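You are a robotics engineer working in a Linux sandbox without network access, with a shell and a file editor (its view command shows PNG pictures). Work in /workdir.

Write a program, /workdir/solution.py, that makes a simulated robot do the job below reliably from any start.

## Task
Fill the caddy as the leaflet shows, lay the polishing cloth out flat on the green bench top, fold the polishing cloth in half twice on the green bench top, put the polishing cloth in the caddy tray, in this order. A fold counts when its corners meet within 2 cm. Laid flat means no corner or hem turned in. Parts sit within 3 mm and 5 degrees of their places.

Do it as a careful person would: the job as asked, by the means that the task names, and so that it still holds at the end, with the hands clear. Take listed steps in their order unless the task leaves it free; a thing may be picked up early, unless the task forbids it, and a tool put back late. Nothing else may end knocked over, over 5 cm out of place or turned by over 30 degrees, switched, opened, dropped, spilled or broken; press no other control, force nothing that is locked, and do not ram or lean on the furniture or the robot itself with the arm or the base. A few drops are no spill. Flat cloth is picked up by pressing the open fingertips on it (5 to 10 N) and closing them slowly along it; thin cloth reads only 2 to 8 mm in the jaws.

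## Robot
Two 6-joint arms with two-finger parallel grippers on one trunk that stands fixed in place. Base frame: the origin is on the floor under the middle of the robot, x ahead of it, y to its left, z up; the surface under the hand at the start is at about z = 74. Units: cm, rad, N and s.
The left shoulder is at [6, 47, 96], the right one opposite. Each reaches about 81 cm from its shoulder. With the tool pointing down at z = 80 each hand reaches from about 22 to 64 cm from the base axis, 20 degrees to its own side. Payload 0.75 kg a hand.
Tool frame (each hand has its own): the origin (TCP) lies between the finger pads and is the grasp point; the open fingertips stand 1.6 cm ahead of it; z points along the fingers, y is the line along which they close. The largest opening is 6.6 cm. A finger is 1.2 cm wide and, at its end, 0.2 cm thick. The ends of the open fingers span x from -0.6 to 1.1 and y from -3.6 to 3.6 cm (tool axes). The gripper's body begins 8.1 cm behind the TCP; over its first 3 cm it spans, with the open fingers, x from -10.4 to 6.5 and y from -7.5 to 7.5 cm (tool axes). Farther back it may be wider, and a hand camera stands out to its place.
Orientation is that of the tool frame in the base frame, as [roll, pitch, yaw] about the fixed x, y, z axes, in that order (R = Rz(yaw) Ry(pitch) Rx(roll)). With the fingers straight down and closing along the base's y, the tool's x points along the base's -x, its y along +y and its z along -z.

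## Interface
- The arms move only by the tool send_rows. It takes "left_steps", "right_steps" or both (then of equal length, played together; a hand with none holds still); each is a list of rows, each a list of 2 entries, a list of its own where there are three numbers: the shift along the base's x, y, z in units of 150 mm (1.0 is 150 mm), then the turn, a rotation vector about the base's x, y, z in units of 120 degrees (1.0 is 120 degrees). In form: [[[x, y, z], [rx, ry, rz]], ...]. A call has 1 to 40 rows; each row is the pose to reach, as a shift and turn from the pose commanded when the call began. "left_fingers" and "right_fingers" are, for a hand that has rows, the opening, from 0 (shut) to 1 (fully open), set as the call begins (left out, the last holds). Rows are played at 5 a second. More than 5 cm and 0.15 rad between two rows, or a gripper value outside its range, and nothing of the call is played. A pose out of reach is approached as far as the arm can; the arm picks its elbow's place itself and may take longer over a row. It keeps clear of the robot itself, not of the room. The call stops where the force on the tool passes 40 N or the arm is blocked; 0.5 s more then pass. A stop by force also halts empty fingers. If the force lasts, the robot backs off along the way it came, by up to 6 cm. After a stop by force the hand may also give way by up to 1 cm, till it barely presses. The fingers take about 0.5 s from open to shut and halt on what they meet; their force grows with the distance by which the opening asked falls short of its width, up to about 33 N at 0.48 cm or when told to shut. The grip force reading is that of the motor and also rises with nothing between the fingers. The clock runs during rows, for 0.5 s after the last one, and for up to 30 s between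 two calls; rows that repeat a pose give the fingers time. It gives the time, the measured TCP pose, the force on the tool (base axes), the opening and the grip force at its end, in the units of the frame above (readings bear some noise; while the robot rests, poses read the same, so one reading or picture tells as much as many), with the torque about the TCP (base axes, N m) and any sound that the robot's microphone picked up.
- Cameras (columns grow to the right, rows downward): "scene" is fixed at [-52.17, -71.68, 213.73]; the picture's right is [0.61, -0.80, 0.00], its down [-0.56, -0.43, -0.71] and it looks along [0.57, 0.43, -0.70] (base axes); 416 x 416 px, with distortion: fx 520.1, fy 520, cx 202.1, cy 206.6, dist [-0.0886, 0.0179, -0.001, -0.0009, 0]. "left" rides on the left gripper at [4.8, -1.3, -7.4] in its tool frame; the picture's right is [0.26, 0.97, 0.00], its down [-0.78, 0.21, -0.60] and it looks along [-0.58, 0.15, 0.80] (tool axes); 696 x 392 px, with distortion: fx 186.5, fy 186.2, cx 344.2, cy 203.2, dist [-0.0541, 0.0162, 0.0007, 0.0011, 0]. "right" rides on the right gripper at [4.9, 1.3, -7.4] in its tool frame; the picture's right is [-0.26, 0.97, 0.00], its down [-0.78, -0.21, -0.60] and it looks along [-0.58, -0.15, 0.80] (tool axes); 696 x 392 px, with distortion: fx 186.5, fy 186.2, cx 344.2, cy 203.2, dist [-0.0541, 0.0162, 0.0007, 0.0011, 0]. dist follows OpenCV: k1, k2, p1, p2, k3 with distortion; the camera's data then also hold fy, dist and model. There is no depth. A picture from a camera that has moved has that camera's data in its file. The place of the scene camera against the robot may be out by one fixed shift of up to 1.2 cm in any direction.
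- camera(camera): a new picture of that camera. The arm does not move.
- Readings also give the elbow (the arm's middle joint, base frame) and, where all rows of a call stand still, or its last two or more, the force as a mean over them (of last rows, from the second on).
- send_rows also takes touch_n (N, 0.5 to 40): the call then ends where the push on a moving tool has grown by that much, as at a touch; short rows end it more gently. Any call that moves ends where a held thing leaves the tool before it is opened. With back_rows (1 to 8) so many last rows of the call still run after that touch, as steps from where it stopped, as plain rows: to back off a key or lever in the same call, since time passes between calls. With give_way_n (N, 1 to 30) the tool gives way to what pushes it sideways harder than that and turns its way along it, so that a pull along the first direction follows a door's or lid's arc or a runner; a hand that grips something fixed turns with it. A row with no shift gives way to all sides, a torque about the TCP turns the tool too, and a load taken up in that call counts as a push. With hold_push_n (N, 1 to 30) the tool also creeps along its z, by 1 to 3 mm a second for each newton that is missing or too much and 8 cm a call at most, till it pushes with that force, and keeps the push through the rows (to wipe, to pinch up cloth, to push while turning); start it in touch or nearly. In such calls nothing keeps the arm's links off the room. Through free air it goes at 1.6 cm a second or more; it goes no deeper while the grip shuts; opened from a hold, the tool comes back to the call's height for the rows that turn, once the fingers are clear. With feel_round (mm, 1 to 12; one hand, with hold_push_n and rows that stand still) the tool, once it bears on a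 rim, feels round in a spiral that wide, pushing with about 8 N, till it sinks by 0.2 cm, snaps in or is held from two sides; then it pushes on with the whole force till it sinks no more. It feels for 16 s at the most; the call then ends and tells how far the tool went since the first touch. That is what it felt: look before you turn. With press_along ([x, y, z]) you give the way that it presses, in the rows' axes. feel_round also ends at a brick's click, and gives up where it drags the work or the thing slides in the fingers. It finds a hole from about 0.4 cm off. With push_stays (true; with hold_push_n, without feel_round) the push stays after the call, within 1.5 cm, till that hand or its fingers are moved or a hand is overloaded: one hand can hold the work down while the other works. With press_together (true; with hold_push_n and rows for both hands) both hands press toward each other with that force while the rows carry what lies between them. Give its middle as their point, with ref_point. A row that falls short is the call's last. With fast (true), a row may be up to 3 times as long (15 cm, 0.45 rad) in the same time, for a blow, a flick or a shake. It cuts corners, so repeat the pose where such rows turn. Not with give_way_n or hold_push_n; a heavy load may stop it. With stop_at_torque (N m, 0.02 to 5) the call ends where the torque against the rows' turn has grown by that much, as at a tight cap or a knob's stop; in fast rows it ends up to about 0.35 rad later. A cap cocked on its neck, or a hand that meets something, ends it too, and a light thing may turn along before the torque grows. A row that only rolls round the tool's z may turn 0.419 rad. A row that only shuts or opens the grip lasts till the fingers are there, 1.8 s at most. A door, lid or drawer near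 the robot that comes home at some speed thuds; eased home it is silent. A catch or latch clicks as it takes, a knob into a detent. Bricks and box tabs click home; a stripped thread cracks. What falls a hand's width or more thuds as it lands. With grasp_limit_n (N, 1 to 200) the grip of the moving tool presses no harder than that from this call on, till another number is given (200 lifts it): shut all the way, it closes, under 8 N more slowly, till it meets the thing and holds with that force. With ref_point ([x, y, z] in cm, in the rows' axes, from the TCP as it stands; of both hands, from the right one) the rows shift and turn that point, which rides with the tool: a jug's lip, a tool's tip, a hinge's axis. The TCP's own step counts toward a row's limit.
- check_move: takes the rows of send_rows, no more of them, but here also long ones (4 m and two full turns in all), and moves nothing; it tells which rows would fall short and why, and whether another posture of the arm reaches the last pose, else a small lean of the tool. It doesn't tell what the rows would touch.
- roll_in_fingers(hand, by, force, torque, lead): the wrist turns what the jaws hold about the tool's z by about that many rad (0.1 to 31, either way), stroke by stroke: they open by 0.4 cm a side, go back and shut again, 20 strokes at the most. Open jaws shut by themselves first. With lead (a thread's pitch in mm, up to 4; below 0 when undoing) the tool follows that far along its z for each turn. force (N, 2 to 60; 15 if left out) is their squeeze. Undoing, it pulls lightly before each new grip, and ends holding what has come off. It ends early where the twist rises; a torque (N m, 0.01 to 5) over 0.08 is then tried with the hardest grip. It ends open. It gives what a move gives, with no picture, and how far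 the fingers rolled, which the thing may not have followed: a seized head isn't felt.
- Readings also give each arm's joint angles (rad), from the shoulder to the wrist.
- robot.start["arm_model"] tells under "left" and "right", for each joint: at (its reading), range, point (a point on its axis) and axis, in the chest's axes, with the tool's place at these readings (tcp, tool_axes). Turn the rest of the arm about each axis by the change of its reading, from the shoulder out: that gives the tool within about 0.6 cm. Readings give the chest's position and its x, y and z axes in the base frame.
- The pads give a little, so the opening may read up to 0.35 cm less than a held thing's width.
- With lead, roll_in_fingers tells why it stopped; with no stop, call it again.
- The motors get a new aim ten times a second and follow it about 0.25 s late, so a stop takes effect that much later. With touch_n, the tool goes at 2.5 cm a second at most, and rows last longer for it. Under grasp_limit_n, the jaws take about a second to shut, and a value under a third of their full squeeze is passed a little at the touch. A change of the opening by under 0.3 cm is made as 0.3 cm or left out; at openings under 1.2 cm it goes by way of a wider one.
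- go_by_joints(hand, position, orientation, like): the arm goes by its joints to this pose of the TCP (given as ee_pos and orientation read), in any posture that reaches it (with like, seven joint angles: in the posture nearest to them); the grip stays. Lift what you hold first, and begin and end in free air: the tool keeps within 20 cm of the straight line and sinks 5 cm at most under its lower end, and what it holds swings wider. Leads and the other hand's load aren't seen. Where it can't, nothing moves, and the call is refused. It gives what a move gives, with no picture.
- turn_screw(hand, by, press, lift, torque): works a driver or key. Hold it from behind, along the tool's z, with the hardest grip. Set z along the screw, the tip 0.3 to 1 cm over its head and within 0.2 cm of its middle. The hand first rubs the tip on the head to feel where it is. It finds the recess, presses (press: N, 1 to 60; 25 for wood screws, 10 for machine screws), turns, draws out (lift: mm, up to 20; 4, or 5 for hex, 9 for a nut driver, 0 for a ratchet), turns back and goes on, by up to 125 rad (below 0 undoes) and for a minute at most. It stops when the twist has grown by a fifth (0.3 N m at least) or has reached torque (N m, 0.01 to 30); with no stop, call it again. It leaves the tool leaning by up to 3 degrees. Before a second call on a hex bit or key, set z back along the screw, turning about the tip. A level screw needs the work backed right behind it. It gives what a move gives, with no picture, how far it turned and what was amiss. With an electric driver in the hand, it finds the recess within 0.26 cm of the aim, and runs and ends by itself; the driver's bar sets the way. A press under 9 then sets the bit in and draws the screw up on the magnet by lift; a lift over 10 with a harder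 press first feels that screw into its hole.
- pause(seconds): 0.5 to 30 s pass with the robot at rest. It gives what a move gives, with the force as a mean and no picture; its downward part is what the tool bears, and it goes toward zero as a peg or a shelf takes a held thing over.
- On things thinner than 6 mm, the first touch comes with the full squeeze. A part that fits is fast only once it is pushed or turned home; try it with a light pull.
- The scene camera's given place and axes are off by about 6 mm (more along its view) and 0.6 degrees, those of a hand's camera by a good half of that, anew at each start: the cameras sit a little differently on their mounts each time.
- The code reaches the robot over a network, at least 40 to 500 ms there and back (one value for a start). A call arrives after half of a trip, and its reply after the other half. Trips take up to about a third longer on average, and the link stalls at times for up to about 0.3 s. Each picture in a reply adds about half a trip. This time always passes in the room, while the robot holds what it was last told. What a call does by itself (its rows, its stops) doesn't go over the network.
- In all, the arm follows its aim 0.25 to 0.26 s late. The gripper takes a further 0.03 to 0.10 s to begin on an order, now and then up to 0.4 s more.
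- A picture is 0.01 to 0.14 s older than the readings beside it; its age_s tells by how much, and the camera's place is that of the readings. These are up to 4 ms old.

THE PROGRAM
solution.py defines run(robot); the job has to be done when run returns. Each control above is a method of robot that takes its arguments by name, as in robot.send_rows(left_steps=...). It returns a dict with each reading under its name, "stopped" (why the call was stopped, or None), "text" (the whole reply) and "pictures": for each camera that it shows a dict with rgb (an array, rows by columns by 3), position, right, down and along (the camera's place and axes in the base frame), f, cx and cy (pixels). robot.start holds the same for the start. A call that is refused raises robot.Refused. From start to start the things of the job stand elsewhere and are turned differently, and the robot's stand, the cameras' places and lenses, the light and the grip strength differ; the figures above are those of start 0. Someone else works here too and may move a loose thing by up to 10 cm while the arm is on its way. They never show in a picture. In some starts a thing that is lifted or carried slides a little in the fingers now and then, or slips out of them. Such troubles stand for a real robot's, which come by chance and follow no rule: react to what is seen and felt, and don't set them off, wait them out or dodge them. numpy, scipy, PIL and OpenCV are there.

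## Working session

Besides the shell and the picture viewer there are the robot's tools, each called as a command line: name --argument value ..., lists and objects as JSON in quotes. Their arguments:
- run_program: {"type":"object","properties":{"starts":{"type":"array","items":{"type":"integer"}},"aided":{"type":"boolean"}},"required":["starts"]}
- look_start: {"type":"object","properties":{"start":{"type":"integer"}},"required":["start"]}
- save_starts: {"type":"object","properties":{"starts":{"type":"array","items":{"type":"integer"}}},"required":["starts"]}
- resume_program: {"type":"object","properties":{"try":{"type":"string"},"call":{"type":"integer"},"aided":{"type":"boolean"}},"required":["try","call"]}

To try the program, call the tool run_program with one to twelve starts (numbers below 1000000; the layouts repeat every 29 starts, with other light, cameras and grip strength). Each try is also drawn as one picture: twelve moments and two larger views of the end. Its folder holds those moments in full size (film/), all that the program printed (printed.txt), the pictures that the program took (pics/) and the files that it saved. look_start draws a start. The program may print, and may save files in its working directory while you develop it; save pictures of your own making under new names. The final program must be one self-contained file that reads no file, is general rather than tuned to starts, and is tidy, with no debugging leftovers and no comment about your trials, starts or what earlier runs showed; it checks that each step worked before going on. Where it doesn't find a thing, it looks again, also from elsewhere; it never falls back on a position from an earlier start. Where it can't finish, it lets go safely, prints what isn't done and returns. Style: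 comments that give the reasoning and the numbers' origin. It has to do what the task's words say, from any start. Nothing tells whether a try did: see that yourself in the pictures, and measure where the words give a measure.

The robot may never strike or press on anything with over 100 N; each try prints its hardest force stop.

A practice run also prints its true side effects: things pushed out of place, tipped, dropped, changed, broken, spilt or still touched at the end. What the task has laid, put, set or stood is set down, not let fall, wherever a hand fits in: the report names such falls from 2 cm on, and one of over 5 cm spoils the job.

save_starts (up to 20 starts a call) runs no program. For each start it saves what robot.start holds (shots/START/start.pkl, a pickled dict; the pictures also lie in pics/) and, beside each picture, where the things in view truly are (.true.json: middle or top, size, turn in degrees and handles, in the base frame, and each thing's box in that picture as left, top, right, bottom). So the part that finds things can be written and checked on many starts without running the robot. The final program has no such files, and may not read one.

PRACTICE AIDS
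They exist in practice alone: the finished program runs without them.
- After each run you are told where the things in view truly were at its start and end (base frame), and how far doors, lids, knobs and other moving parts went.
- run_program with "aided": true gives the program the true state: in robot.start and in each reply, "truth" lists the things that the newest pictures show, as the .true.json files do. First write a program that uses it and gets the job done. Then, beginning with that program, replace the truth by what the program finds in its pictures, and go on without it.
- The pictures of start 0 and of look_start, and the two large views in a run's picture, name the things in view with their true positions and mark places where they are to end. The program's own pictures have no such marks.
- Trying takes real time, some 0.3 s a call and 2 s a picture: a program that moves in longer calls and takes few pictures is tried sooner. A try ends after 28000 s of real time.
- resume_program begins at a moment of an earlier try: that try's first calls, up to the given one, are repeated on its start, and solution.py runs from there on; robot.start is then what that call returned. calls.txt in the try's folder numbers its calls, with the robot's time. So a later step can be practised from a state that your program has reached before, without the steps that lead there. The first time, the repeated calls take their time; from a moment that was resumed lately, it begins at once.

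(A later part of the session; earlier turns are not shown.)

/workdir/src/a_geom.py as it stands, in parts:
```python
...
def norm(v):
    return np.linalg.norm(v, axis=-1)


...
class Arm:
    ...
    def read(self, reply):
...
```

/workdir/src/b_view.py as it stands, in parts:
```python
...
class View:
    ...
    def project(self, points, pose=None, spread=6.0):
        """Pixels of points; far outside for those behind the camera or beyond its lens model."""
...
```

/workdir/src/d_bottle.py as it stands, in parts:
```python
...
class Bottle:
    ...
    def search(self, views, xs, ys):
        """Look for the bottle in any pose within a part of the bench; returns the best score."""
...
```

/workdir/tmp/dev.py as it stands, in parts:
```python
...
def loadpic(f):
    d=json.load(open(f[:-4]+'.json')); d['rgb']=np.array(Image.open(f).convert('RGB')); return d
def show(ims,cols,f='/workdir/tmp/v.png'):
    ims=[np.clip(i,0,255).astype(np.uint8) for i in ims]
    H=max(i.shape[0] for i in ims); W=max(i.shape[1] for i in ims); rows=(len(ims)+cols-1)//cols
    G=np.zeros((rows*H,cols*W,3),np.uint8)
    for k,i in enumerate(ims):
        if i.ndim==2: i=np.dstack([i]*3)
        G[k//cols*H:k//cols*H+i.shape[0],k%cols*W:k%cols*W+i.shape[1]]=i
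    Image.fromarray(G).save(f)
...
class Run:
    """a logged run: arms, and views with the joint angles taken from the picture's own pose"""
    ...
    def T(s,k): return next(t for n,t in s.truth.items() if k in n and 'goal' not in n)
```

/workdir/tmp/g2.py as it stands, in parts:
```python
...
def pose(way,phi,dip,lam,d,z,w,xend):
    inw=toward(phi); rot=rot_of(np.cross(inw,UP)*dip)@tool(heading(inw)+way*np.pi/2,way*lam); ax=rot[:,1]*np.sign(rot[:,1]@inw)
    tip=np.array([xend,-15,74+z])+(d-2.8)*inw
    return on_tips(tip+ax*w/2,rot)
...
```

```bash
cd /workdir; cat tmp/tops.py tmp/mont.py tmp/dev.py; ls runs/058_start547/ runs/058_start547/pics | tail -50; cat src/i_cloth.py
```

```text
import sys,glob,cv2,numpy as np
from PIL import Image
sc=float(sys.argv[1]); rows=[]
for d in sys.argv[2:]:
    a=None
    if ':' in d: d,a=d.split(':')
    F=sorted(glob.glob(f'/workdir/runs/{d}/top_*.png')); F=eval(f'F[{a.replace("_",":")}]') if a else F
    rows.append([cv2.resize(cv2.imread(f),None,fx=sc,fy=sc,interpolation=cv2.INTER_AREA) for f in F])
n=rows[0][0].shape[0]; W=min(max(map(len,rows)),1900//n); rows=[r[i:i+W] for r in rows for i in range(0,len(r),W)]
G=np.zeros((len(rows)*n,W*n,3),np.uint8)
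for i,r in enumerate(rows):
    for j,im in enumerate(r): G[i*n:i*n+n,j*n:j*n+n]=im
cv2.imwrite('/workdir/tmp/v.png',G)
import sys,cv2,numpy as np
# mont.py cols scale crop files..
c=int(sys.argv[1]); sc=float(sys.argv[2]); x0,y0,x1,y1=map(int,sys.argv[3].split(',')); ims=[]
for f in sys.argv[4:]:
    im=cv2.imread(f); im=cv2.resize(im,(x1-x0,y1-y0)) if 'scene' in f else im[y0:y1,x0:x1]; im=cv2.resize(im,None,fx=sc,fy=sc,interpolation=cv2.INTER_CUBIC); cv2.putText(im,f.split('start')[-1].replace('/pics','')[:-4],(3,14),0,.5,(255,255,255)); ims.append(im)
ims+=[0*ims[0]]*(-len(ims)%c); cv2.imwrite('/workdir/tmp/v.png',np.vstack([np.hstack(ims[i:i+c]) for i in range(0,len(ims),c)]))
import sys,pickle,json,glob,os,time
import numpy as np, cv2
from PIL import Image
np.set_printoptions(suppress=True,precision=2,linewidth=220)
for _f in sorted(glob.glob('/workdir/src/[a-z]_*.py')): exec(compile(open(_f).read(),_f,'exec'))
D=np.radians
def say(*a): print(*a)
def loadpic(f):
    d=json.load(open(f[:-4]+'.json')); d['rgb']=np.array(Image.open(f).convert('RGB')); return d
def show(ims,cols,f='/workdir/tmp/v.png'):
    ims=[np.clip(i,0,255).astype(np.uint8) for i in ims]
    H=max(i.shape[0] for i in ims); W=max(i.shape[1] for i in ims); rows=(len(ims)+cols-1)//cols
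    G=np.zeros((rows*H,cols*W,3),np.uint8)
    for k,i in enumerate(ims):
        if i.ndim==2: i=np.dstack([i]*3)
        G[k//cols*H:k//cols*H+i.shape[0],k%cols*W:k%cols*W+i.shape[1]]=i
    Image.fromarray(G).save(f)
START0=pickle.load(open('/workdir/shots/0/start.pkl','rb'))
class Run:
    """a logged run: arms, and views with the joint angles taken from the picture's own pose"""
    def __init__(s,d,from_pic=True):
        d=d if '/' in d else '/workdir/runs/'+d
        s.log=pickle.load(open(d+'/log.pkl','rb')); s.arms=[Arm(n,START0) for n in('left','right')]
        for a in s.arms: a.eye=(np.array([4.865,-1.295*a.side,-7.39]),a.eye[1])
        s.views=[]; F={c:[f for f in sorted(glob.glob(d+f'/pics/*_{c}.png')) if not os.path.basename(f).startswith('000_')] for c in('left','right','scene')}; last=None; s.truth={}
        s.first={c:loadpic(d+f'/pics/000_{c}.png') for c in F if os.path.exists(d+f'/pics/000_{c}.png')}
        for e in s.log:
            for t in e.get('truth') or []: s.truth[t['name']]=t
            if e['call']!='camera':
                if 'left_ee_pos' in e: last=e
                continue
            c=e['args']['camera']
            if not F[c]: continue
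            f=F[c].pop(0); pic=loadpic(f); a={'left':s.arms[0],'right':s.arms[1]}.get(c)
            if a and last:
                a.read(last)
                if from_pic:
                    p,R=given_pose(pic); R=R@a.eye[1].T; a.q=a.inverse((p-R@a.eye[0],R),a.q)
            v=View(pic,a); v.name=c; v.file=f; v.n=e['n']; v.truth=dict(s.truth); s.views.append(v)
    def T(s,k): return next(t for n,t in s.truth.items() if k in n and 'goal' not in n)
153_right.json
153_right.png
155_left.json
155_left.png
168_scene.json
168_scene.png
176_right.json
176_right.png
178_right.json
178_right.png
184_right.json
184_right.png
186_right.json
186_right.png
189_right.json
189_right.png
191_right.json
191_right.png
193_right.json
193_right.png
196_right.json
196_right.png
198_right.json
198_right.png
200_left.json
200_left.png
213_left.json
213_left.png
215_right.json
215_right.png
219_right.json
219_right.png
221_right.json
221_right.png
225_right.json
225_right.png
231_right.json
231_right.png
234_left.json
234_left.png
236_left.json
236_left.png
246_left.json
246_left.png
248_left.json
248_left.png
250_left.json
250_left.png
256_left.json
256_left.png


# ---------------------------------------------------------------- seeing the cloth

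SIDE = 31.5                           # of the square cloth, as measured in the pictures
CELL = 0.2                            # of the maps of the bench


def yellow(view, pale_from=170):
    """How much each pixel looks like the cloth; overexposed or seen at a slant, it is paler and greener."""
    bright = ramp(view.val, pale_from, pale_from + 35)
    return view.hue_near(45 + 5 * bright, 11 + 2 * bright) * ramp(view.sat + 0.15 * bright, 0.4, 0.6)


def crossing(a, u, b, v):
    """Where two level lines meet, each given as a point and a direction."""
    return a + u * np.cross(b - a, v)[2] / (np.cross(u, v)[2] + 1e-9)


class Outline:
    """The cloth's outline on the bench, from one or more views."""

    def __init__(self, views, scene, in_tray=False):
        xs, ys = np.arange(12, 90, CELL), scene.caddy[1] + np.arange(-90, 15, CELL)
        cells = grid(xs, ys, BENCH_Z + (CADDY_FLOOR + 0.5 if in_tray else 0.1))
        cloth, seen = np.ones(cells.shape[:2], np.float32), np.zeros(cells.shape[:2], bool)
        for view in views:
            colour, free = cv2.split(sample(np.dstack([yellow(view), view.free]).astype(np.float32),
                                            view.project(cells, spread=3.0)))
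            # What stands up from the bench hides some of it, but never the same part in all views.
            cloth = np.where(free > 0.99, np.minimum(cloth, colour), cloth)
            seen |= free > 0.99
        # The caddy's pale block and the oil in it look much like the cloth.
        before_block = (cells - at_height(scene.caddy, 0)) @ flat(scene.caddy[2]) < BLOCK_X - 0.3
        seen &= before_block if in_tray else scene.caddy_distance(cells) > 0.3
        mask = cv2.morphologyEx(((cloth > 0.5) & seen).astype(np.uint8), cv2.MORPH_CLOSE, np.ones((3, 3)))
        contours = cv2.findContours(mask, cv2.RETR_EXTERNAL, cv2.CHAIN_APPROX_NONE)[0]
        contour = max(contours, key=cv2.contourArea, default=np.zeros((1, 1, 2), np.int32))
        mask = cv2.drawContours(0 * mask, [contour], 0, 1, -1)
        self.area, self.middle, self.origin = mask.sum() * CELL ** 2, cells[mask > 0].mean(0), cells[0, 0]
        inside, outside = (cv2.distanceTransform(m, cv2.DIST_L2, cv2.DIST_MASK_PRECISE) for m in (mask, 1 - mask))
        self.depths = (inside - outside + 0.5 - mask) * CELL
        rows, columns = contour[:, 0, 1], contour[:, 0, 0]
        hidden = cv2.dilate((~seen).astype(np.uint8), np.ones((5, 5)))[rows, columns]
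        # Points 0.25 cm apart, counterclockwise as seen from above.
        points = gaussian_filter1d(cells[rows, columns], 1.0, axis=0, mode="wrap")
        way = np.r_[0, np.cumsum(norm(np.diff(points, axis=0)))]
        steps = np.arange(0, way[-1] + 0.01, 0.25)
        self.points = np.array([np.interp(steps, way, column) for column in points.T]).T
        self.hidden = np.interp(steps, way, hidden) > 0

    def depth(self, points):
        """How far the points lie inside the outline; negative outside."""
        return sample(self.depths + 50, (points - self.origin)[..., 1::-1] / CELL) - 50

    def inward(self, i):
        return np.cross(UP, self.line(i - 8, i + 9)[1])

    def line(self, first, last):
        """A point and the direction of the line through a run of the outline, and its crookedness."""
        run = np.take(self.points, np.arange(first, last), axis=0, mode="wrap")
        _, spread, axes = np.linalg.svd(run - run.mean(0), full_matrices=False)
        return run.mean(0), axes[0] * np.sign(axes[0] @ (run[-1] - run[0])), spread[1] / np.sqrt(len(run))

    def corners(self):
        """The outline's tips as (doubt, tip, inward direction, index), the likest to a corner first."""
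        before, after = (unit(np.roll(self.points, k, 0) - self.points) for k in (10, -10))
        sharp = (before * after).sum(1) - 2 * (np.cross(after, before)[:, 2] < 0)
        found = []
        while sharp.max() > -0.7:
            i = sharp.argmax()
            sharp[np.arange(i - 10, i + 11) % len(sharp)] = -2
            if np.take(self.hidden, np.arange(i - 6, i + 7), mode="wrap").any():
                continue
            doubt = 0
            for length in (24, 12):   # a true corner has straight edges at a right angle
                (a, u, bend_a), (b, v, bend_b) = self.line(i - length, i - 1), self.line(i + 2, i + length + 1)
                doubt += abs(np.arcsin(np.clip(u @ v, -1, 1))) + 3 * (bend_a + bend_b)
            tip = crossing(a, u, b, v)
            found.append((doubt, tip if norm(tip - self.points[i]) < 1 else self.points[i], unit(v - u), i))
        return sorted(found, key=lambda corner: corner[0])

    def longest_edge(self, outward):
        """A point on the longest straight edge that faces about outward, and its counterclockwise direction."""
        hull = cv2.convexHull(self.points[:, :2].astype(np.float32))
        ends = cv2.approxPolyDP(hull, 0.7, True)[:, 0]
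        ends = np.c_[ends, self.points[:len(ends), 2]]
        edges = np.roll(ends, -1, 0) - ends
        i = (norm(edges) * np.maximum(np.cross(unit(edges), UP) @ outward - 0.6, 0) ** 0.25).argmax()
        return ends[i], unit(edges[i])

    def quadrangle(self):
        """Near left, near right, far right and far left corner, and the outline's worst gap to them."""
        box = cv2.boxPoints(cv2.minAreaRect(self.points[:, :2].astype(np.float32)))
        box = np.c_[box, self.points[:4, 2]]
        box = box[np.argsort([wrap(heading(p - box.mean(0)) - np.radians(270)) for p in box])]
        lines = []
        for a, b in zip(box, np.roll(box, -1, 0)):
            first, last = (norm(self.points - (a + (b - a) * share)).argmin() for share in (0.12, 0.88))
            lines.append(self.line(first, first + max((last - first) % len(self.points), 3))[:2])
        corners = np.array([crossing(*lines[i - 1], *lines[i]) for i in range(4)])
        return corners, np.abs(self.depth(np.linspace(corners, np.roll(corners, -1, 0), 40))).max()

    def shift_in(self, view, near, radius, guess=np.zeros(3)):
        """How far a new view shows the outline round a point to have shifted, and how well it fits.

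        Shifts within 4 cm of the guess are tried. The fit is 1 if all that is seen agrees.
        """
        steps = CELL * np.arange(-20 - int(radius / CELL), 21 + int(radius / CELL))
        cells = grid(near[0] + steps, near[1] + steps, self.origin[2])
        colour, free = cv2.split(sample(np.dstack([yellow(view), view.free]).astype(np.float32),
                                        view.project(cells + guess, spread=3.0)))
        depth, seen = self.depth(cells[20:-20, 20:-20]), np.float32(free > 0.99)
        pattern = np.float32(np.sign(depth) * (np.abs(depth) < 1.5) * (norm(cells[20:-20, 20:-20] - near) < radius))
        agree = cv2.matchTemplate((2 * colour - 1) * seen, pattern, cv2.TM_CCORR)
        fit = agree / np.maximum(cv2.matchTemplate(seen, np.abs(pattern), cv2.TM_CCORR), 0.4 * np.abs(pattern).sum() + 1)
        shifts = grid(CELL * np.arange(-20, 21), CELL * np.arange(-20, 21), 0.0)
        best = np.unravel_index((fit - 0.01 * norm(shifts)).argmax(), fit.shape)
        return guess + shifts[best], fit[best]


class Hanging:
    """The cloth hanging from a point, as views from several sides show it."""

    def __init__(self, views, top):
        steps = np.arange(-14, 14.1, 0.4)
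        self.heights = np.arange(BENCH_Z + 6, top[2] - 8, 0.4)
        self.cells = np.stack(np.meshgrid(top[0] + steps, top[1] + steps, self.heights, indexing="ij"), -1)
        self.gaps = 0                 # how far each cell lies outside the views' outlines, in sum
        for view in views:
            pixels = view.project(self.cells)
            # What is pale is left out, since the caddy's block may show right behind the cloth.
            labels = cv2.connectedComponents(np.uint8(yellow(view, 220) * view.free > 0.5))[1]
            plumb = sample(np.float32(labels), pixels[25:46:2, 25:46:2].round())
            counts = np.bincount(plumb.astype(int).ravel(), minlength=2)[1:]
            if counts.max() < 200:
                raise Trouble("the hanging cloth was not seen")
            outside = ~np.isin(labels, 1 + np.flatnonzero(counts > 0.2 * counts.max()))
            distance = sample(cv2.distanceTransform(np.uint8(outside), cv2.DIST_L2, 5) - 500, pixels) + 500
            self.gaps = self.gaps + distance * norm((top - view.pose[0])[:2]) / view.focal[0]
        # The cloth sways between the views, so a cell need not lie inside all outlines.
        self.tip = self.cells.reshape(-1, 3)[(self.cells[..., 2] + 0.8 * self.gaps).argmin()]
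        self.length = top[2] - self.tip[2]

    def section(self, height, radius=np.inf):
        """The cells that the cloth may fill at this height over its tip, within a radius of it."""
        level = np.abs(self.heights - self.tip[2] - height).argmin()
        cells = self.cells[:, :, level]
        gaps = np.where(norm((cells - self.tip)[..., :2]) < radius, self.gaps[:, :, level], np.inf)
        return cells[gaps < gaps.min() + 0.2]
```

```bash
cd /workdir/tmp; for s in 540 541 543 547 549 546; do ls ../runs/058_start$s/pics/*.png | sed 's/.*pics.//' | tr '\n' ' ' | tail -c 330; echo; done; cat ../src/j_hands.py
```

```text
 260_scene.png 267_right.png 269_right.png 275_right.png 277_right.png 279_right.png 281_right.png 283_right.png 286_right.png 288_right.png 290_left.png 300_left.png 302_right.png 305_right.png 307_right.png 313_right.png 318_right.png 320_right.png 323_left.png 325_left.png 336_left.png 338_left.png 351_left.png 354_right.png 
g 228_right.png 231_right.png 233_right.png 238_right.png 240_right.png 242_right.png 244_right.png 246_right.png 249_right.png 251_right.png 254_left.png 265_left.png 267_right.png 270_right.png 273_right.png 278_right.png 283_right.png 285_right.png 289_left.png 291_left.png 299_left.png 301_left.png 303_left.png 309_left.png 
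t.png 259_right.png 261_right.png 264_right.png 266_right.png 268_left.png 279_left.png 281_right.png 284_right.png 286_right.png 292_right.png 297_right.png 299_right.png 302_left.png 305_left.png 315_left.png 317_left.png 330_left.png 333_right.png 336_left.png 338_left.png 350_left.png 352_left.png 365_left.png 368_right.png 
ng 155_left.png 168_scene.png 176_right.png 178_right.png 184_right.png 186_right.png 189_right.png 191_right.png 193_right.png 196_right.png 198_right.png 200_left.png 213_left.png 215_right.png 219_right.png 221_right.png 225_right.png 231_right.png 234_left.png 236_left.png 246_left.png 248_left.png 250_left.png 256_left.png 
55_right.png 258_right.png 263_right.png 265_right.png 267_right.png 269_right.png 271_right.png 274_right.png 276_right.png 278_left.png 297_left.png 299_right.png 302_right.png 305_right.png 310_right.png 315_right.png 317_right.png 319_left.png 331_left.png 333_left.png 339_right.png 341_right.png 352_right.png 354_right.png 
g 181_right.png 183_right.png 186_right.png 193_right.png 195_right.png 197_right.png 199_right.png 201_right.png 204_right.png 207_right.png 209_left.png 217_left.png 219_right.png 223_right.png 225_right.png 230_right.png 236_right.png 238_right.png 241_left.png 243_left.png 255_left.png 257_left.png 259_left.png 265_left.png 


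# ---------------------------------------------------------------- handling the cloth

TOUCH_Z = BENCH_Z + 0.2               # of a fingertip that touches the cloth
PINCH = 4.0                           # the opening that a pinch begins with
INSET = 1.2                           # how far inside a corner the outer fingertip stands
WIDE = 4.5                            # the opening for a scoop, and for a pinch that is to be a fold
PLEAT = 0.1                           # jaws that read less after a pinch have only the very hem, and lose it
BIASES = (0.0, -0.012, 0.012)         # the calibration may leave the hand half a degree off level
PRESS = dict(hold_push_n=7, press_along=[0, 0, -1])       # within the 5 to 10 N that cloth asks for


def on_tips(spot, rot):
    """The tool pose whose fingertips' lowest edge is at the spot."""
    return spot - rot @ [0.25 + 0.85 * np.clip(-5 * rot[2, 0], -1, 1), 0, TIP], rot


def tips_of(pose):
    return pose[0] + pose[1][:, 2] * TIP


def yaw_of(rot):
    """The heading that a tilted hand has when it is set upright."""
    return heading(turn_onto(rot[:, 2], -UP) @ rot[:, 1]) - np.pi / 2


def hands_gap(a, b):
    """The least distance between two hands at these poses."""
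    balls = hand_balls(PINCH)
    one, other = (p + balls[:, :3] @ rot.T for p, rot in (a, b))
    return (norm(one[:, None] - other) - balls[:, 3] - balls[:, 3:]).min()


def glide(end, trailing, length, drag):
    """The way to its end for a hold on hanging cloth of this length, which is laid out trailing.

    The numbers are those of a chain drawn over a rough top, so the cloth stays just taut; its
    lower edge is dragged a little as well, which rolls out what has landed turned under.
    """
    return [end + trailing * (length * ahead + drag * undragged) + UP * length * height
            for height, ahead, undragged in ((1.03, 1, 1), (0.87, 0.67, 0.7), (0.66, 0.4, 0.5),
                                             (0.38, 0.16, 0.25), (0.17, 0.05, 0.08))]


class Pinch:
    """One hand pinching the cloth near a point of its outline, where the cloth runs inward.

    With both fingertips on the cloth, the top layer comes up as a pleat. With a dip, the hand
    leans so that only its outer fingertip is down, beside the edge: that scoops up all layers.
    """

    def __init__(self, arm, tip, inward, spot, yaw, opening, dip=0.0, lean=0.0):
        self.arm, self.tip, self.inward, self.spot = arm, tip, inward, at_height(spot, TOUCH_Z)
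        self.yaw, self.opening, self.dip, self.lean = yaw, opening, dip, lean
        across = flat(yaw + np.pi / 2)
        self.across = across if across @ inward > 0 else -across
        self.fingers = self.spot + np.outer([1, -1], self.across) * opening / 2      # inner, outer
        # The place on the flat cloth that the shut fingertips hold.
        self.hold = at_height(self.spot if dip else self.fingers[0], BENCH_Z)
        # To reach farther, the hand tilts about the jaws' line, which keeps the fingertips' heights.
        bearing = arm.bearing(spot)
        for self.tilt in np.arange(lean, 0.85, 0.07):
            rot = rot_of(np.cross(self.across, UP) * dip) @ tool(yaw, self.tilt * np.sign(np.cos(yaw - bearing)))
            self.pose = on_tips(self.spot + UP * max(np.sin(abs(dip)) * opening / 2 - 0.1 * (dip > 0), 0), rot)
            if arm.reaches(lifted(self.pose, 6)) and arm.reaches((self.pose[0] + 0.5 * flat(bearing), self.pose[1])):
                break

    def moved(self, tip, inward=None):
        """The same pinch for the cloth lying with its tip elsewhere, and perhaps turned."""
        turn = 0.0 if inward is None else heading(inward) - heading(self.inward)
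        return Pinch(self.arm, tip, rot_z(turn) @ self.inward, tip + rot_z(turn) @ (self.spot - self.tip),
                     self.yaw + turn, self.opening, self.dip, self.lean)


class Handling:
    """Looking at the cloth, pinching it up, carrying it and letting it go."""

    def __init__(self, work):
        self.work, self.rig, self.scene = work, work.rig, work.scene
        self.left, self.right = work.left, work.right

    def view_of(self, arm, target, distance=42):
        """A picture with the target in the middle of the part that the fingers leave free."""
        bearing = arm.bearing(target)
        target = at_height(target, BENCH_Z) - flat(bearing) * 0.07 * distance
        for tilt in (5, 15, 25, 35, 45, 55, 65):
            pose = aimed(target, distance, bearing, tilt)
            if arm.reaches(pose):
                break
        self.work.go(arm, pose, opening=0, speed=26)
        self.rig.last_view = self.rig.look(arm); return self.rig.last_view  # say(
        return self.rig.look(arm)

    def see_front(self, views):
        """Measure the bench's front edge again, where the cloth is folded; the green begins 0.35 cm behind it."""
        xs = self.scene.front + np.arange(-1.2, 1.9, 0.05)
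        green = bare = np.zeros(len(xs))
        for view in views:
            pixels = view.project(grid(xs, np.arange(-28, 2, 0.25), BENCH_Z), spread=3.0)
            seen = ((sample(view.free, pixels) > 0.99) & (sample(yellow(view), pixels) < 0.2)).all(0)
            green, bare = green + sample(view.bench(), pixels) @ seen, bare + seen.sum()
        if bare[0] > 12 and green[-1] - green[0] > 0.5 * bare[0]:
            self.scene.front = xs[np.cumsum(green - (green[0] + green[-1]) / 2).argmin()] - 0.35
        say("  front", self.scene.front, bare[0], green[0], green[-1])

    def survey(self, near):
        """The cloth's outline, from as many views as it takes to see all of it."""
        views, targets = [], []
        elsewhere = [np.array([x, self.scene.caddy[1] + y, BENCH_Z]) for y in (-50, -28, -72) for x in (36, 56)]
        for _ in range(8):
            targets.append(at_height(near, BENCH_Z))
            views.append(self.view_of(self.right, near))
            outline = Outline(views, self.scene)
            unseen = outline.points[outline.hidden] if outline.area > 40 else np.array(elsewhere)
            gaps = norm(unseen[:, None] - targets).min(1)
            if gaps.max(initial=0) < 5:
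                break
            # Aimed beyond the hidden stretch, the next view shows what the cloth has there.
            near = unseen[gaps.argmax()] + 4 * unit(unseen[gaps.argmax()] - outline.middle) * (outline.area > 40)
        outline.views = views  # say(
        if outline.area <= 40:
            raise Trouble("the cloth was not found on the bench")
        self.see_front(views)
        return outline

    def rate(self, pinch):
        """How awkward a pinch is; infinite if it can't be made."""
        cost = 0.5 * posture_cost(pinch.arm, pinch.pose, 6, 0.22, 2.88) + 1.5 * pinch.tilt
        cost += 0.15 * abs(wrap(pinch.yaw - pinch.arm.bearing(pinch.spot)))
        if not np.isfinite(cost) or pinch.fingers[:, 0].min() < self.scene.front + 0.5:
            return np.inf
        balls = hand_balls(pinch.opening)
        gap = self.scene.clearance([lifted(pinch.pose, 0.5)], balls[balls[:, 2] < -0.9])[0]
        return cost if gap > 0.8 and self.scene.caddy_distance(pinch.fingers).min() > 1.2 else np.inf

    def choices(self, arm, tip, inward, spots, opening=PINCH, ending=None):
        """(cost, pinch) for each of (spot, the jaws' line, cost), with the hand either way round.

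        ending is the tip and inward direction that the cloth is to be laid down with.
        """
        found = []
        for spot, across, cost in spots:
            for side in (1, -1):
                pinch = Pinch(arm, tip, inward, spot, heading(across) + side * np.pi / 2, opening)
                total = cost + self.rate(pinch) + (self.rate(pinch.moved(*ending)) if ending else 0)
                if np.isfinite(total):
                    # It should be possible still if the cloth is found a little farther away.
                    found.append((total + min(self.rate(pinch.moved(tip + 1.5 * flat(arm.bearing(tip)))), 3.0), pinch))
        return found

    def at_corner(self, arm, outline, tip, inward, inset=INSET):
        """The choices with both fingertips on a corner; along its diagonal they often slide over it."""
        near = (tip + grid(*[np.arange(-9, 9.1, 0.2)] * 2, 0.0)).reshape(-1, 3)
        spots = []
        for turn in np.arange(-1.6, 1.3, 0.4):
            across = flat(heading(inward) + turn)
            fingers = near + across * PINCH / 2 * np.array([1, -1])[:, None, None]
            depth = np.minimum(outline.depth(fingers), fingers[..., 0] - self.scene.front).min(0)
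            spot = near[(norm(near - tip) + 10 * np.maximum(0.7 * inset - depth, 0)).argmin()]
            spots.append((spot, across, abs(abs(turn) - 0.8)))
        return self.choices(arm, tip, inward, spots)

    @staticmethod
    def best_of(*choices, beside=None):
        """The best pinches, one from each hand's choices, that keep the hands clear of each other."""
        for picks in sorted(product(*choices), key=lambda picks: sum(cost for cost, _ in picks)):
            poses = [pinch.pose for _, pinch in picks] + ([beside] if beside else [])
            if len(poses) < 2 or min(hands_gap(lifted(poses[0], up), poses[1]) for up in (-2, 2)) > 3:
                return [pinch for _, pinch in picks]
        raise Trouble("the hands can't reach the cloth")

    def hover(self, pinch, height=6):
        self.work.go(pinch.arm, self.scene.raised(pinch.arm, pinch.pose, height), opening=pinch.opening)
        return self.rig.look(pinch.arm)

    def press(self, pinches, opened, rows, slide=0.0, dips=(0.0, 0.0), sink=0.0, apart=0.0, **options):
        """Bear on the bench with the jaws set to a share of their opening, sliding outward by slide.

        The hands lean farther outward by dips, about their wrists, whose joints stick least.
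        """
        options = {**PRESS, **options}
        for pinch, dip in zip(pinches, dips):
            turn = np.cross(pinch.across, UP) * dip
            shift = np.cross(turn, pinch.pose[1][:, 2] * WRIST_TO_TCP)
            way = np.array([0, apart * pinch.arm.side, -sink]) - slide * pinch.across
            options[pinch.arm.name + "_steps"] = [
                [((shift + way * min(row / 3, 1)) / 15).tolist(), (turn / np.radians(120)).tolist()]
                for row in range(1, rows + 1)]
            options[pinch.arm.name + "_fingers"] = min(opened * pinch.opening / MAX_OPENING, 1.0)
        self.rig.send(**options)
        for pinch in pinches:
            pinch.arm.lead = np.zeros(6)
            pinch.arm.resync()
            pinch.arm.goal = pinch.arm.pose

    def lines(self, ways, speed, **options):
        """Straight moves of the hands in step, as {arm: [poses]}."""
        return self.rig.play({arm: arm.line(*poses, speed=speed) for arm, poses in ways.items()}, **options)

    def touch_down(self, pinches):
        """Come down onto the cloth from 1.2 cm above; creeping alone, a joint might stick."""
        if not all(np.isfinite(posture_cost(p.arm, p.pose, 0, 0.18, 2.92)) for p in pinches):
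            raise Trouble("the cloth is out of reach")
        self.lines({p.arm: [lifted(p.pose, 1.2)] for p in pinches}, 9, hold=1)
        for pinch in pinches:
            self.rig.settle(pinch.arm, lifted(pinch.pose, 1.2), 0.25, 2)
        self.lines({p.arm: [lifted(p.pose, -0.15)] for p in pinches}, 4, hold=1, free=False)

    def level(self, pinches, opened, bias=0.0):
        """Bear on the bench with both fingertips: a degree off level, one is above the thin cloth."""
        for rows in (4, 3, 3, 3):
            lines = [p.arm.pose[1][:, 1] * np.sign(p.arm.pose[1][:, 1] @ p.across) for p in pinches]
            lacks = np.array([p.dip + bias - np.arcsin(line[2]) for p, line in zip(pinches, lines)])
            say("   level", np.degrees(lacks))
            if rows == 3 and np.abs(lacks).max() < 0.005:
                break
            self.press(pinches, opened, rows, dips=lacks * (np.abs(lacks) > 0.003))

    def pinch_up(self, *pinches, bias=0.0):
        """Press the open fingertips down, shut them along the cloth and tell whether they hold it."""
        self.touch_down(pinches)
        self.level(pinches, 1, bias)
        say("  pressed", [(p.arm.pose[0] - p.pose[0], p.arm.force[2]) for p in pinches])
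        self.press(pinches, 0, 4)
        say("  shut", [(p.arm.pose[0] - p.pose[0], p.arm.width, p.arm.grip) for p in pinches])
        self.lines({p.arm: [lifted(p.pose, 2.2)] for p in pinches}, 6, hold=1)
        say("  up", [p.arm.width for p in pinches], self.rig.robot.t, true_cloth(self))
        return all(self.holds(pinch.arm, PLEAT) for pinch in pinches)

    def take(self, pinch, outline, radius=5.0):
        """Make a pinch where the hand's own camera shows its place to be, and return it."""
        planned = pinch
        for bias in BIASES:
            shift, fit = outline.shift_in(self.hover(pinch), planned.tip, radius, pinch.tip - planned.tip)
            pinch = planned.moved(planned.tip + shift)
            say("  hover", pinch.arm.name, self.rig.robot.n, shift[:2], fit, "yaw", np.degrees([pinch.yaw, pinch.tilt, heading(pinch.across) - heading(pinch.inward)]).round(), true_tip(self, pinch.tip))
            if fit < 0.3:
                raise Trouble("the cloth is not where it was")
            if self.pinch_up(pinch, bias=bias):
                return pinch
        raise Trouble("the cloth couldn't be pinched up")

    @staticmethod
    def holds(arm, least=0.03):
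        """Empty jaws read 0.00 and one layer of the cloth 0.06 cm."""
        return least < arm.width < 2.5

    @staticmethod
    def holding(arm, spot, yaw, lean):
        """Joint angles that bring the fingertips to the spot, tilted by lean or as the reach asks, or None."""
        bearing = arm.bearing(spot)
        best = (np.inf, None)
        for tilt in np.arange(lean, 1.9, 0.05):
            # Kept in the arm's own plane, the hand passes smoothly through the straight wrist.
            rot = tool(bearing, tilt, np.clip(wrap(bearing - yaw), -2.7, 2.7))
            q = arm.inverse((spot - rot[:, 2] * TIP, rot))
            if q is not None and arm.within_limits(q):
                best = min(best, (tilt + 4 * max(0.7 - q[2], 0), q), key=lambda b: b[0])
        return best[1]

    def carry(self, ways, speed=14.0, hold=1, lean=0.0):
        """Lead the hands in step along {arm: [(fingertips' spot, heading), ...]}; lean is one for all or one each."""
        qs = {}
        for (arm, way), least in zip(ways.items(), np.broadcast_to(lean, len(ways))):
            keys = np.array([[*spot, arm.bearing(spot) + wrap(turn - arm.bearing(spot)), least]
                             for spot, turn in [(tips_of(arm.pose), yaw_of(arm.pose[1])), *way]])
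            keys[0, 4] = max(np.arccos(np.clip(-arm.pose[1][2, 2], -1, 1)), least)
            dense = np.vstack([np.linspace(a, b, 9)[1:] for a, b in zip(keys, keys[1:])])
            path = [self.holding(arm, key[:3], *key[3:]) for key in dense]
            if any(q is None for q in path):
                raise Trouble(f"the {arm.name} hand can't reach as far as the cloth is to go")
            qs[arm] = np.array([arm.angles] + path)
        spans = [[max(norm(b[0] - a[0]) / (speed / 5), norm(vector_of(b[1] @ a[1].T)) / 0.11, 1e-6)
                  for a, b in zip(map(arm.forward, q), map(arm.forward, q[1:]))] for arm, q in qs.items()]
        ends = np.r_[0, np.cumsum(np.max(spans, axis=0))]
        shares = np.pad(np.linspace(0, ends[-1], int(ends[-1]) + 2), (3, 4), "edge")
        # Averaged over a second, the hanging cloth's period, the way doesn't set it swinging.
        paths = {arm: np.array([np.convolve(np.interp(shares, ends, column), [0.2] * 5, "valid")
                                for column in q.T]).T for arm, q in qs.items()}
        stopped = self.rig.play(paths, hold=hold)
        if stopped and any(norm(arm.pose[0] - arm.forward(q[-1])[0]) > 1.5 for arm, q in qs.items()):
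            raise Trouble(f"the hands were stopped: {stopped}")
        if not all(self.holds(arm) for arm in ways):
            raise Trouble("the cloth has slipped out")

    def undo(self, *pinches):
        """Set pinches down where they belong and open them while pressing, which draws the pleat out.

        The shut jaws hold the cloth where the inner fingertip took it, so that one is to stay put.
        """
        shut = [pinch.moved(pinch.tip + pinch.fingers[0] - pinch.spot) for pinch in pinches]
        self.touch_down(shut)
        self.level(shut, 0)
        self.press(shut, 1.1, 5, slide=0.5 + shut[0].opening / 2, apart=0.3)
        say("  undone", [(p.arm.pose[0] - p.pose[0], p.arm.width) for p in pinches])
        self.lines({p.arm: [self.scene.raised(p.arm, p.arm.pose, 7)] for p in shut}, 10)

    def release(self, outwards, opening=2.4, steps=((0.6, 0.1), (1, 0.6))):
        """Open {arm: shift} and draw back by that much, in steps of (share, rise): that lays the held fold over."""
        for arm in outwards:
            self.rig.jaws(arm, opening)
        self.rig.play({arm: arm.swing(*[self.scene.raised(arm, (arm.goal[0] + way * out, arm.goal[1]), up)
                                        for out, up in (*steps, (1, 7))], speed=8)
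                       for arm, way in outwards.items()})
```

```bash
cd /workdir/tmp; python3 - <<'E'
from dev import *
import re
ims=[]
for s in (540,541,543,547,549,546):
    R=Run(f'058_start{s}')
    L=open(f'/workdir/runs/058_start{s}/log.txt').read()
    m=re.search(r'LOOK fold_again (\d+) .*?T(\[\[.*?\]\])',L); n=int(m.group(1)); T=np.array(eval(m.group(2)))+[0,0,74]
    V_=[v for v in R.views if v.n<=n+1]
    print(s,n,[(v.n,v.name) for v in V_[-5:]])
    row=[]
    for v in V_[-4:]:
        p=v.project(T.mean(0)[None],spread=3.0)[0]
        im=loadpic(v.file)['rgb']; sc=np.linalg.norm(v.pose[0]-T.mean(0))/v.focal[0]
        k=300/(22/1)*sc
        M=np.array([[k,0,150-k*p[0]],[0,k,150-k*p[1]]])
        o=cv2.warpAffine(im,M*1.3,(390,390),flags=cv2.INTER_CUBIC); cv2.putText(o,f'{s} {v.n} {v.name}',(3,14),0,.5,(255,255,255)); row.append(o)
    ims+=row
show(ims[:12],4); show(ims[12:],4,'/workdir/tmp/v2.png')
E
```

```text
540 278 [(264, 'right'), (266, 'right'), (271, 'right'), (276, 'right'), (278, 'right')]
541 247 [(233, 'right'), (235, 'right'), (240, 'right'), (245, 'right'), (247, 'right')]
543 260 [(246, 'right'), (248, 'right'), (253, 'right'), (258, 'right'), (260, 'right')]
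547 195 [(181, 'right'), (184, 'right'), (186, 'right'), (190, 'right'), (195, 'right')]
549 275 [(261, 'right'), (263, 'right'), (268, 'right'), (273, 'right'), (275, 'right')]
546 202 [(188, 'right'), (190, 'right'), (195, 'right'), (200, 'right'), (202, 'right')]
```

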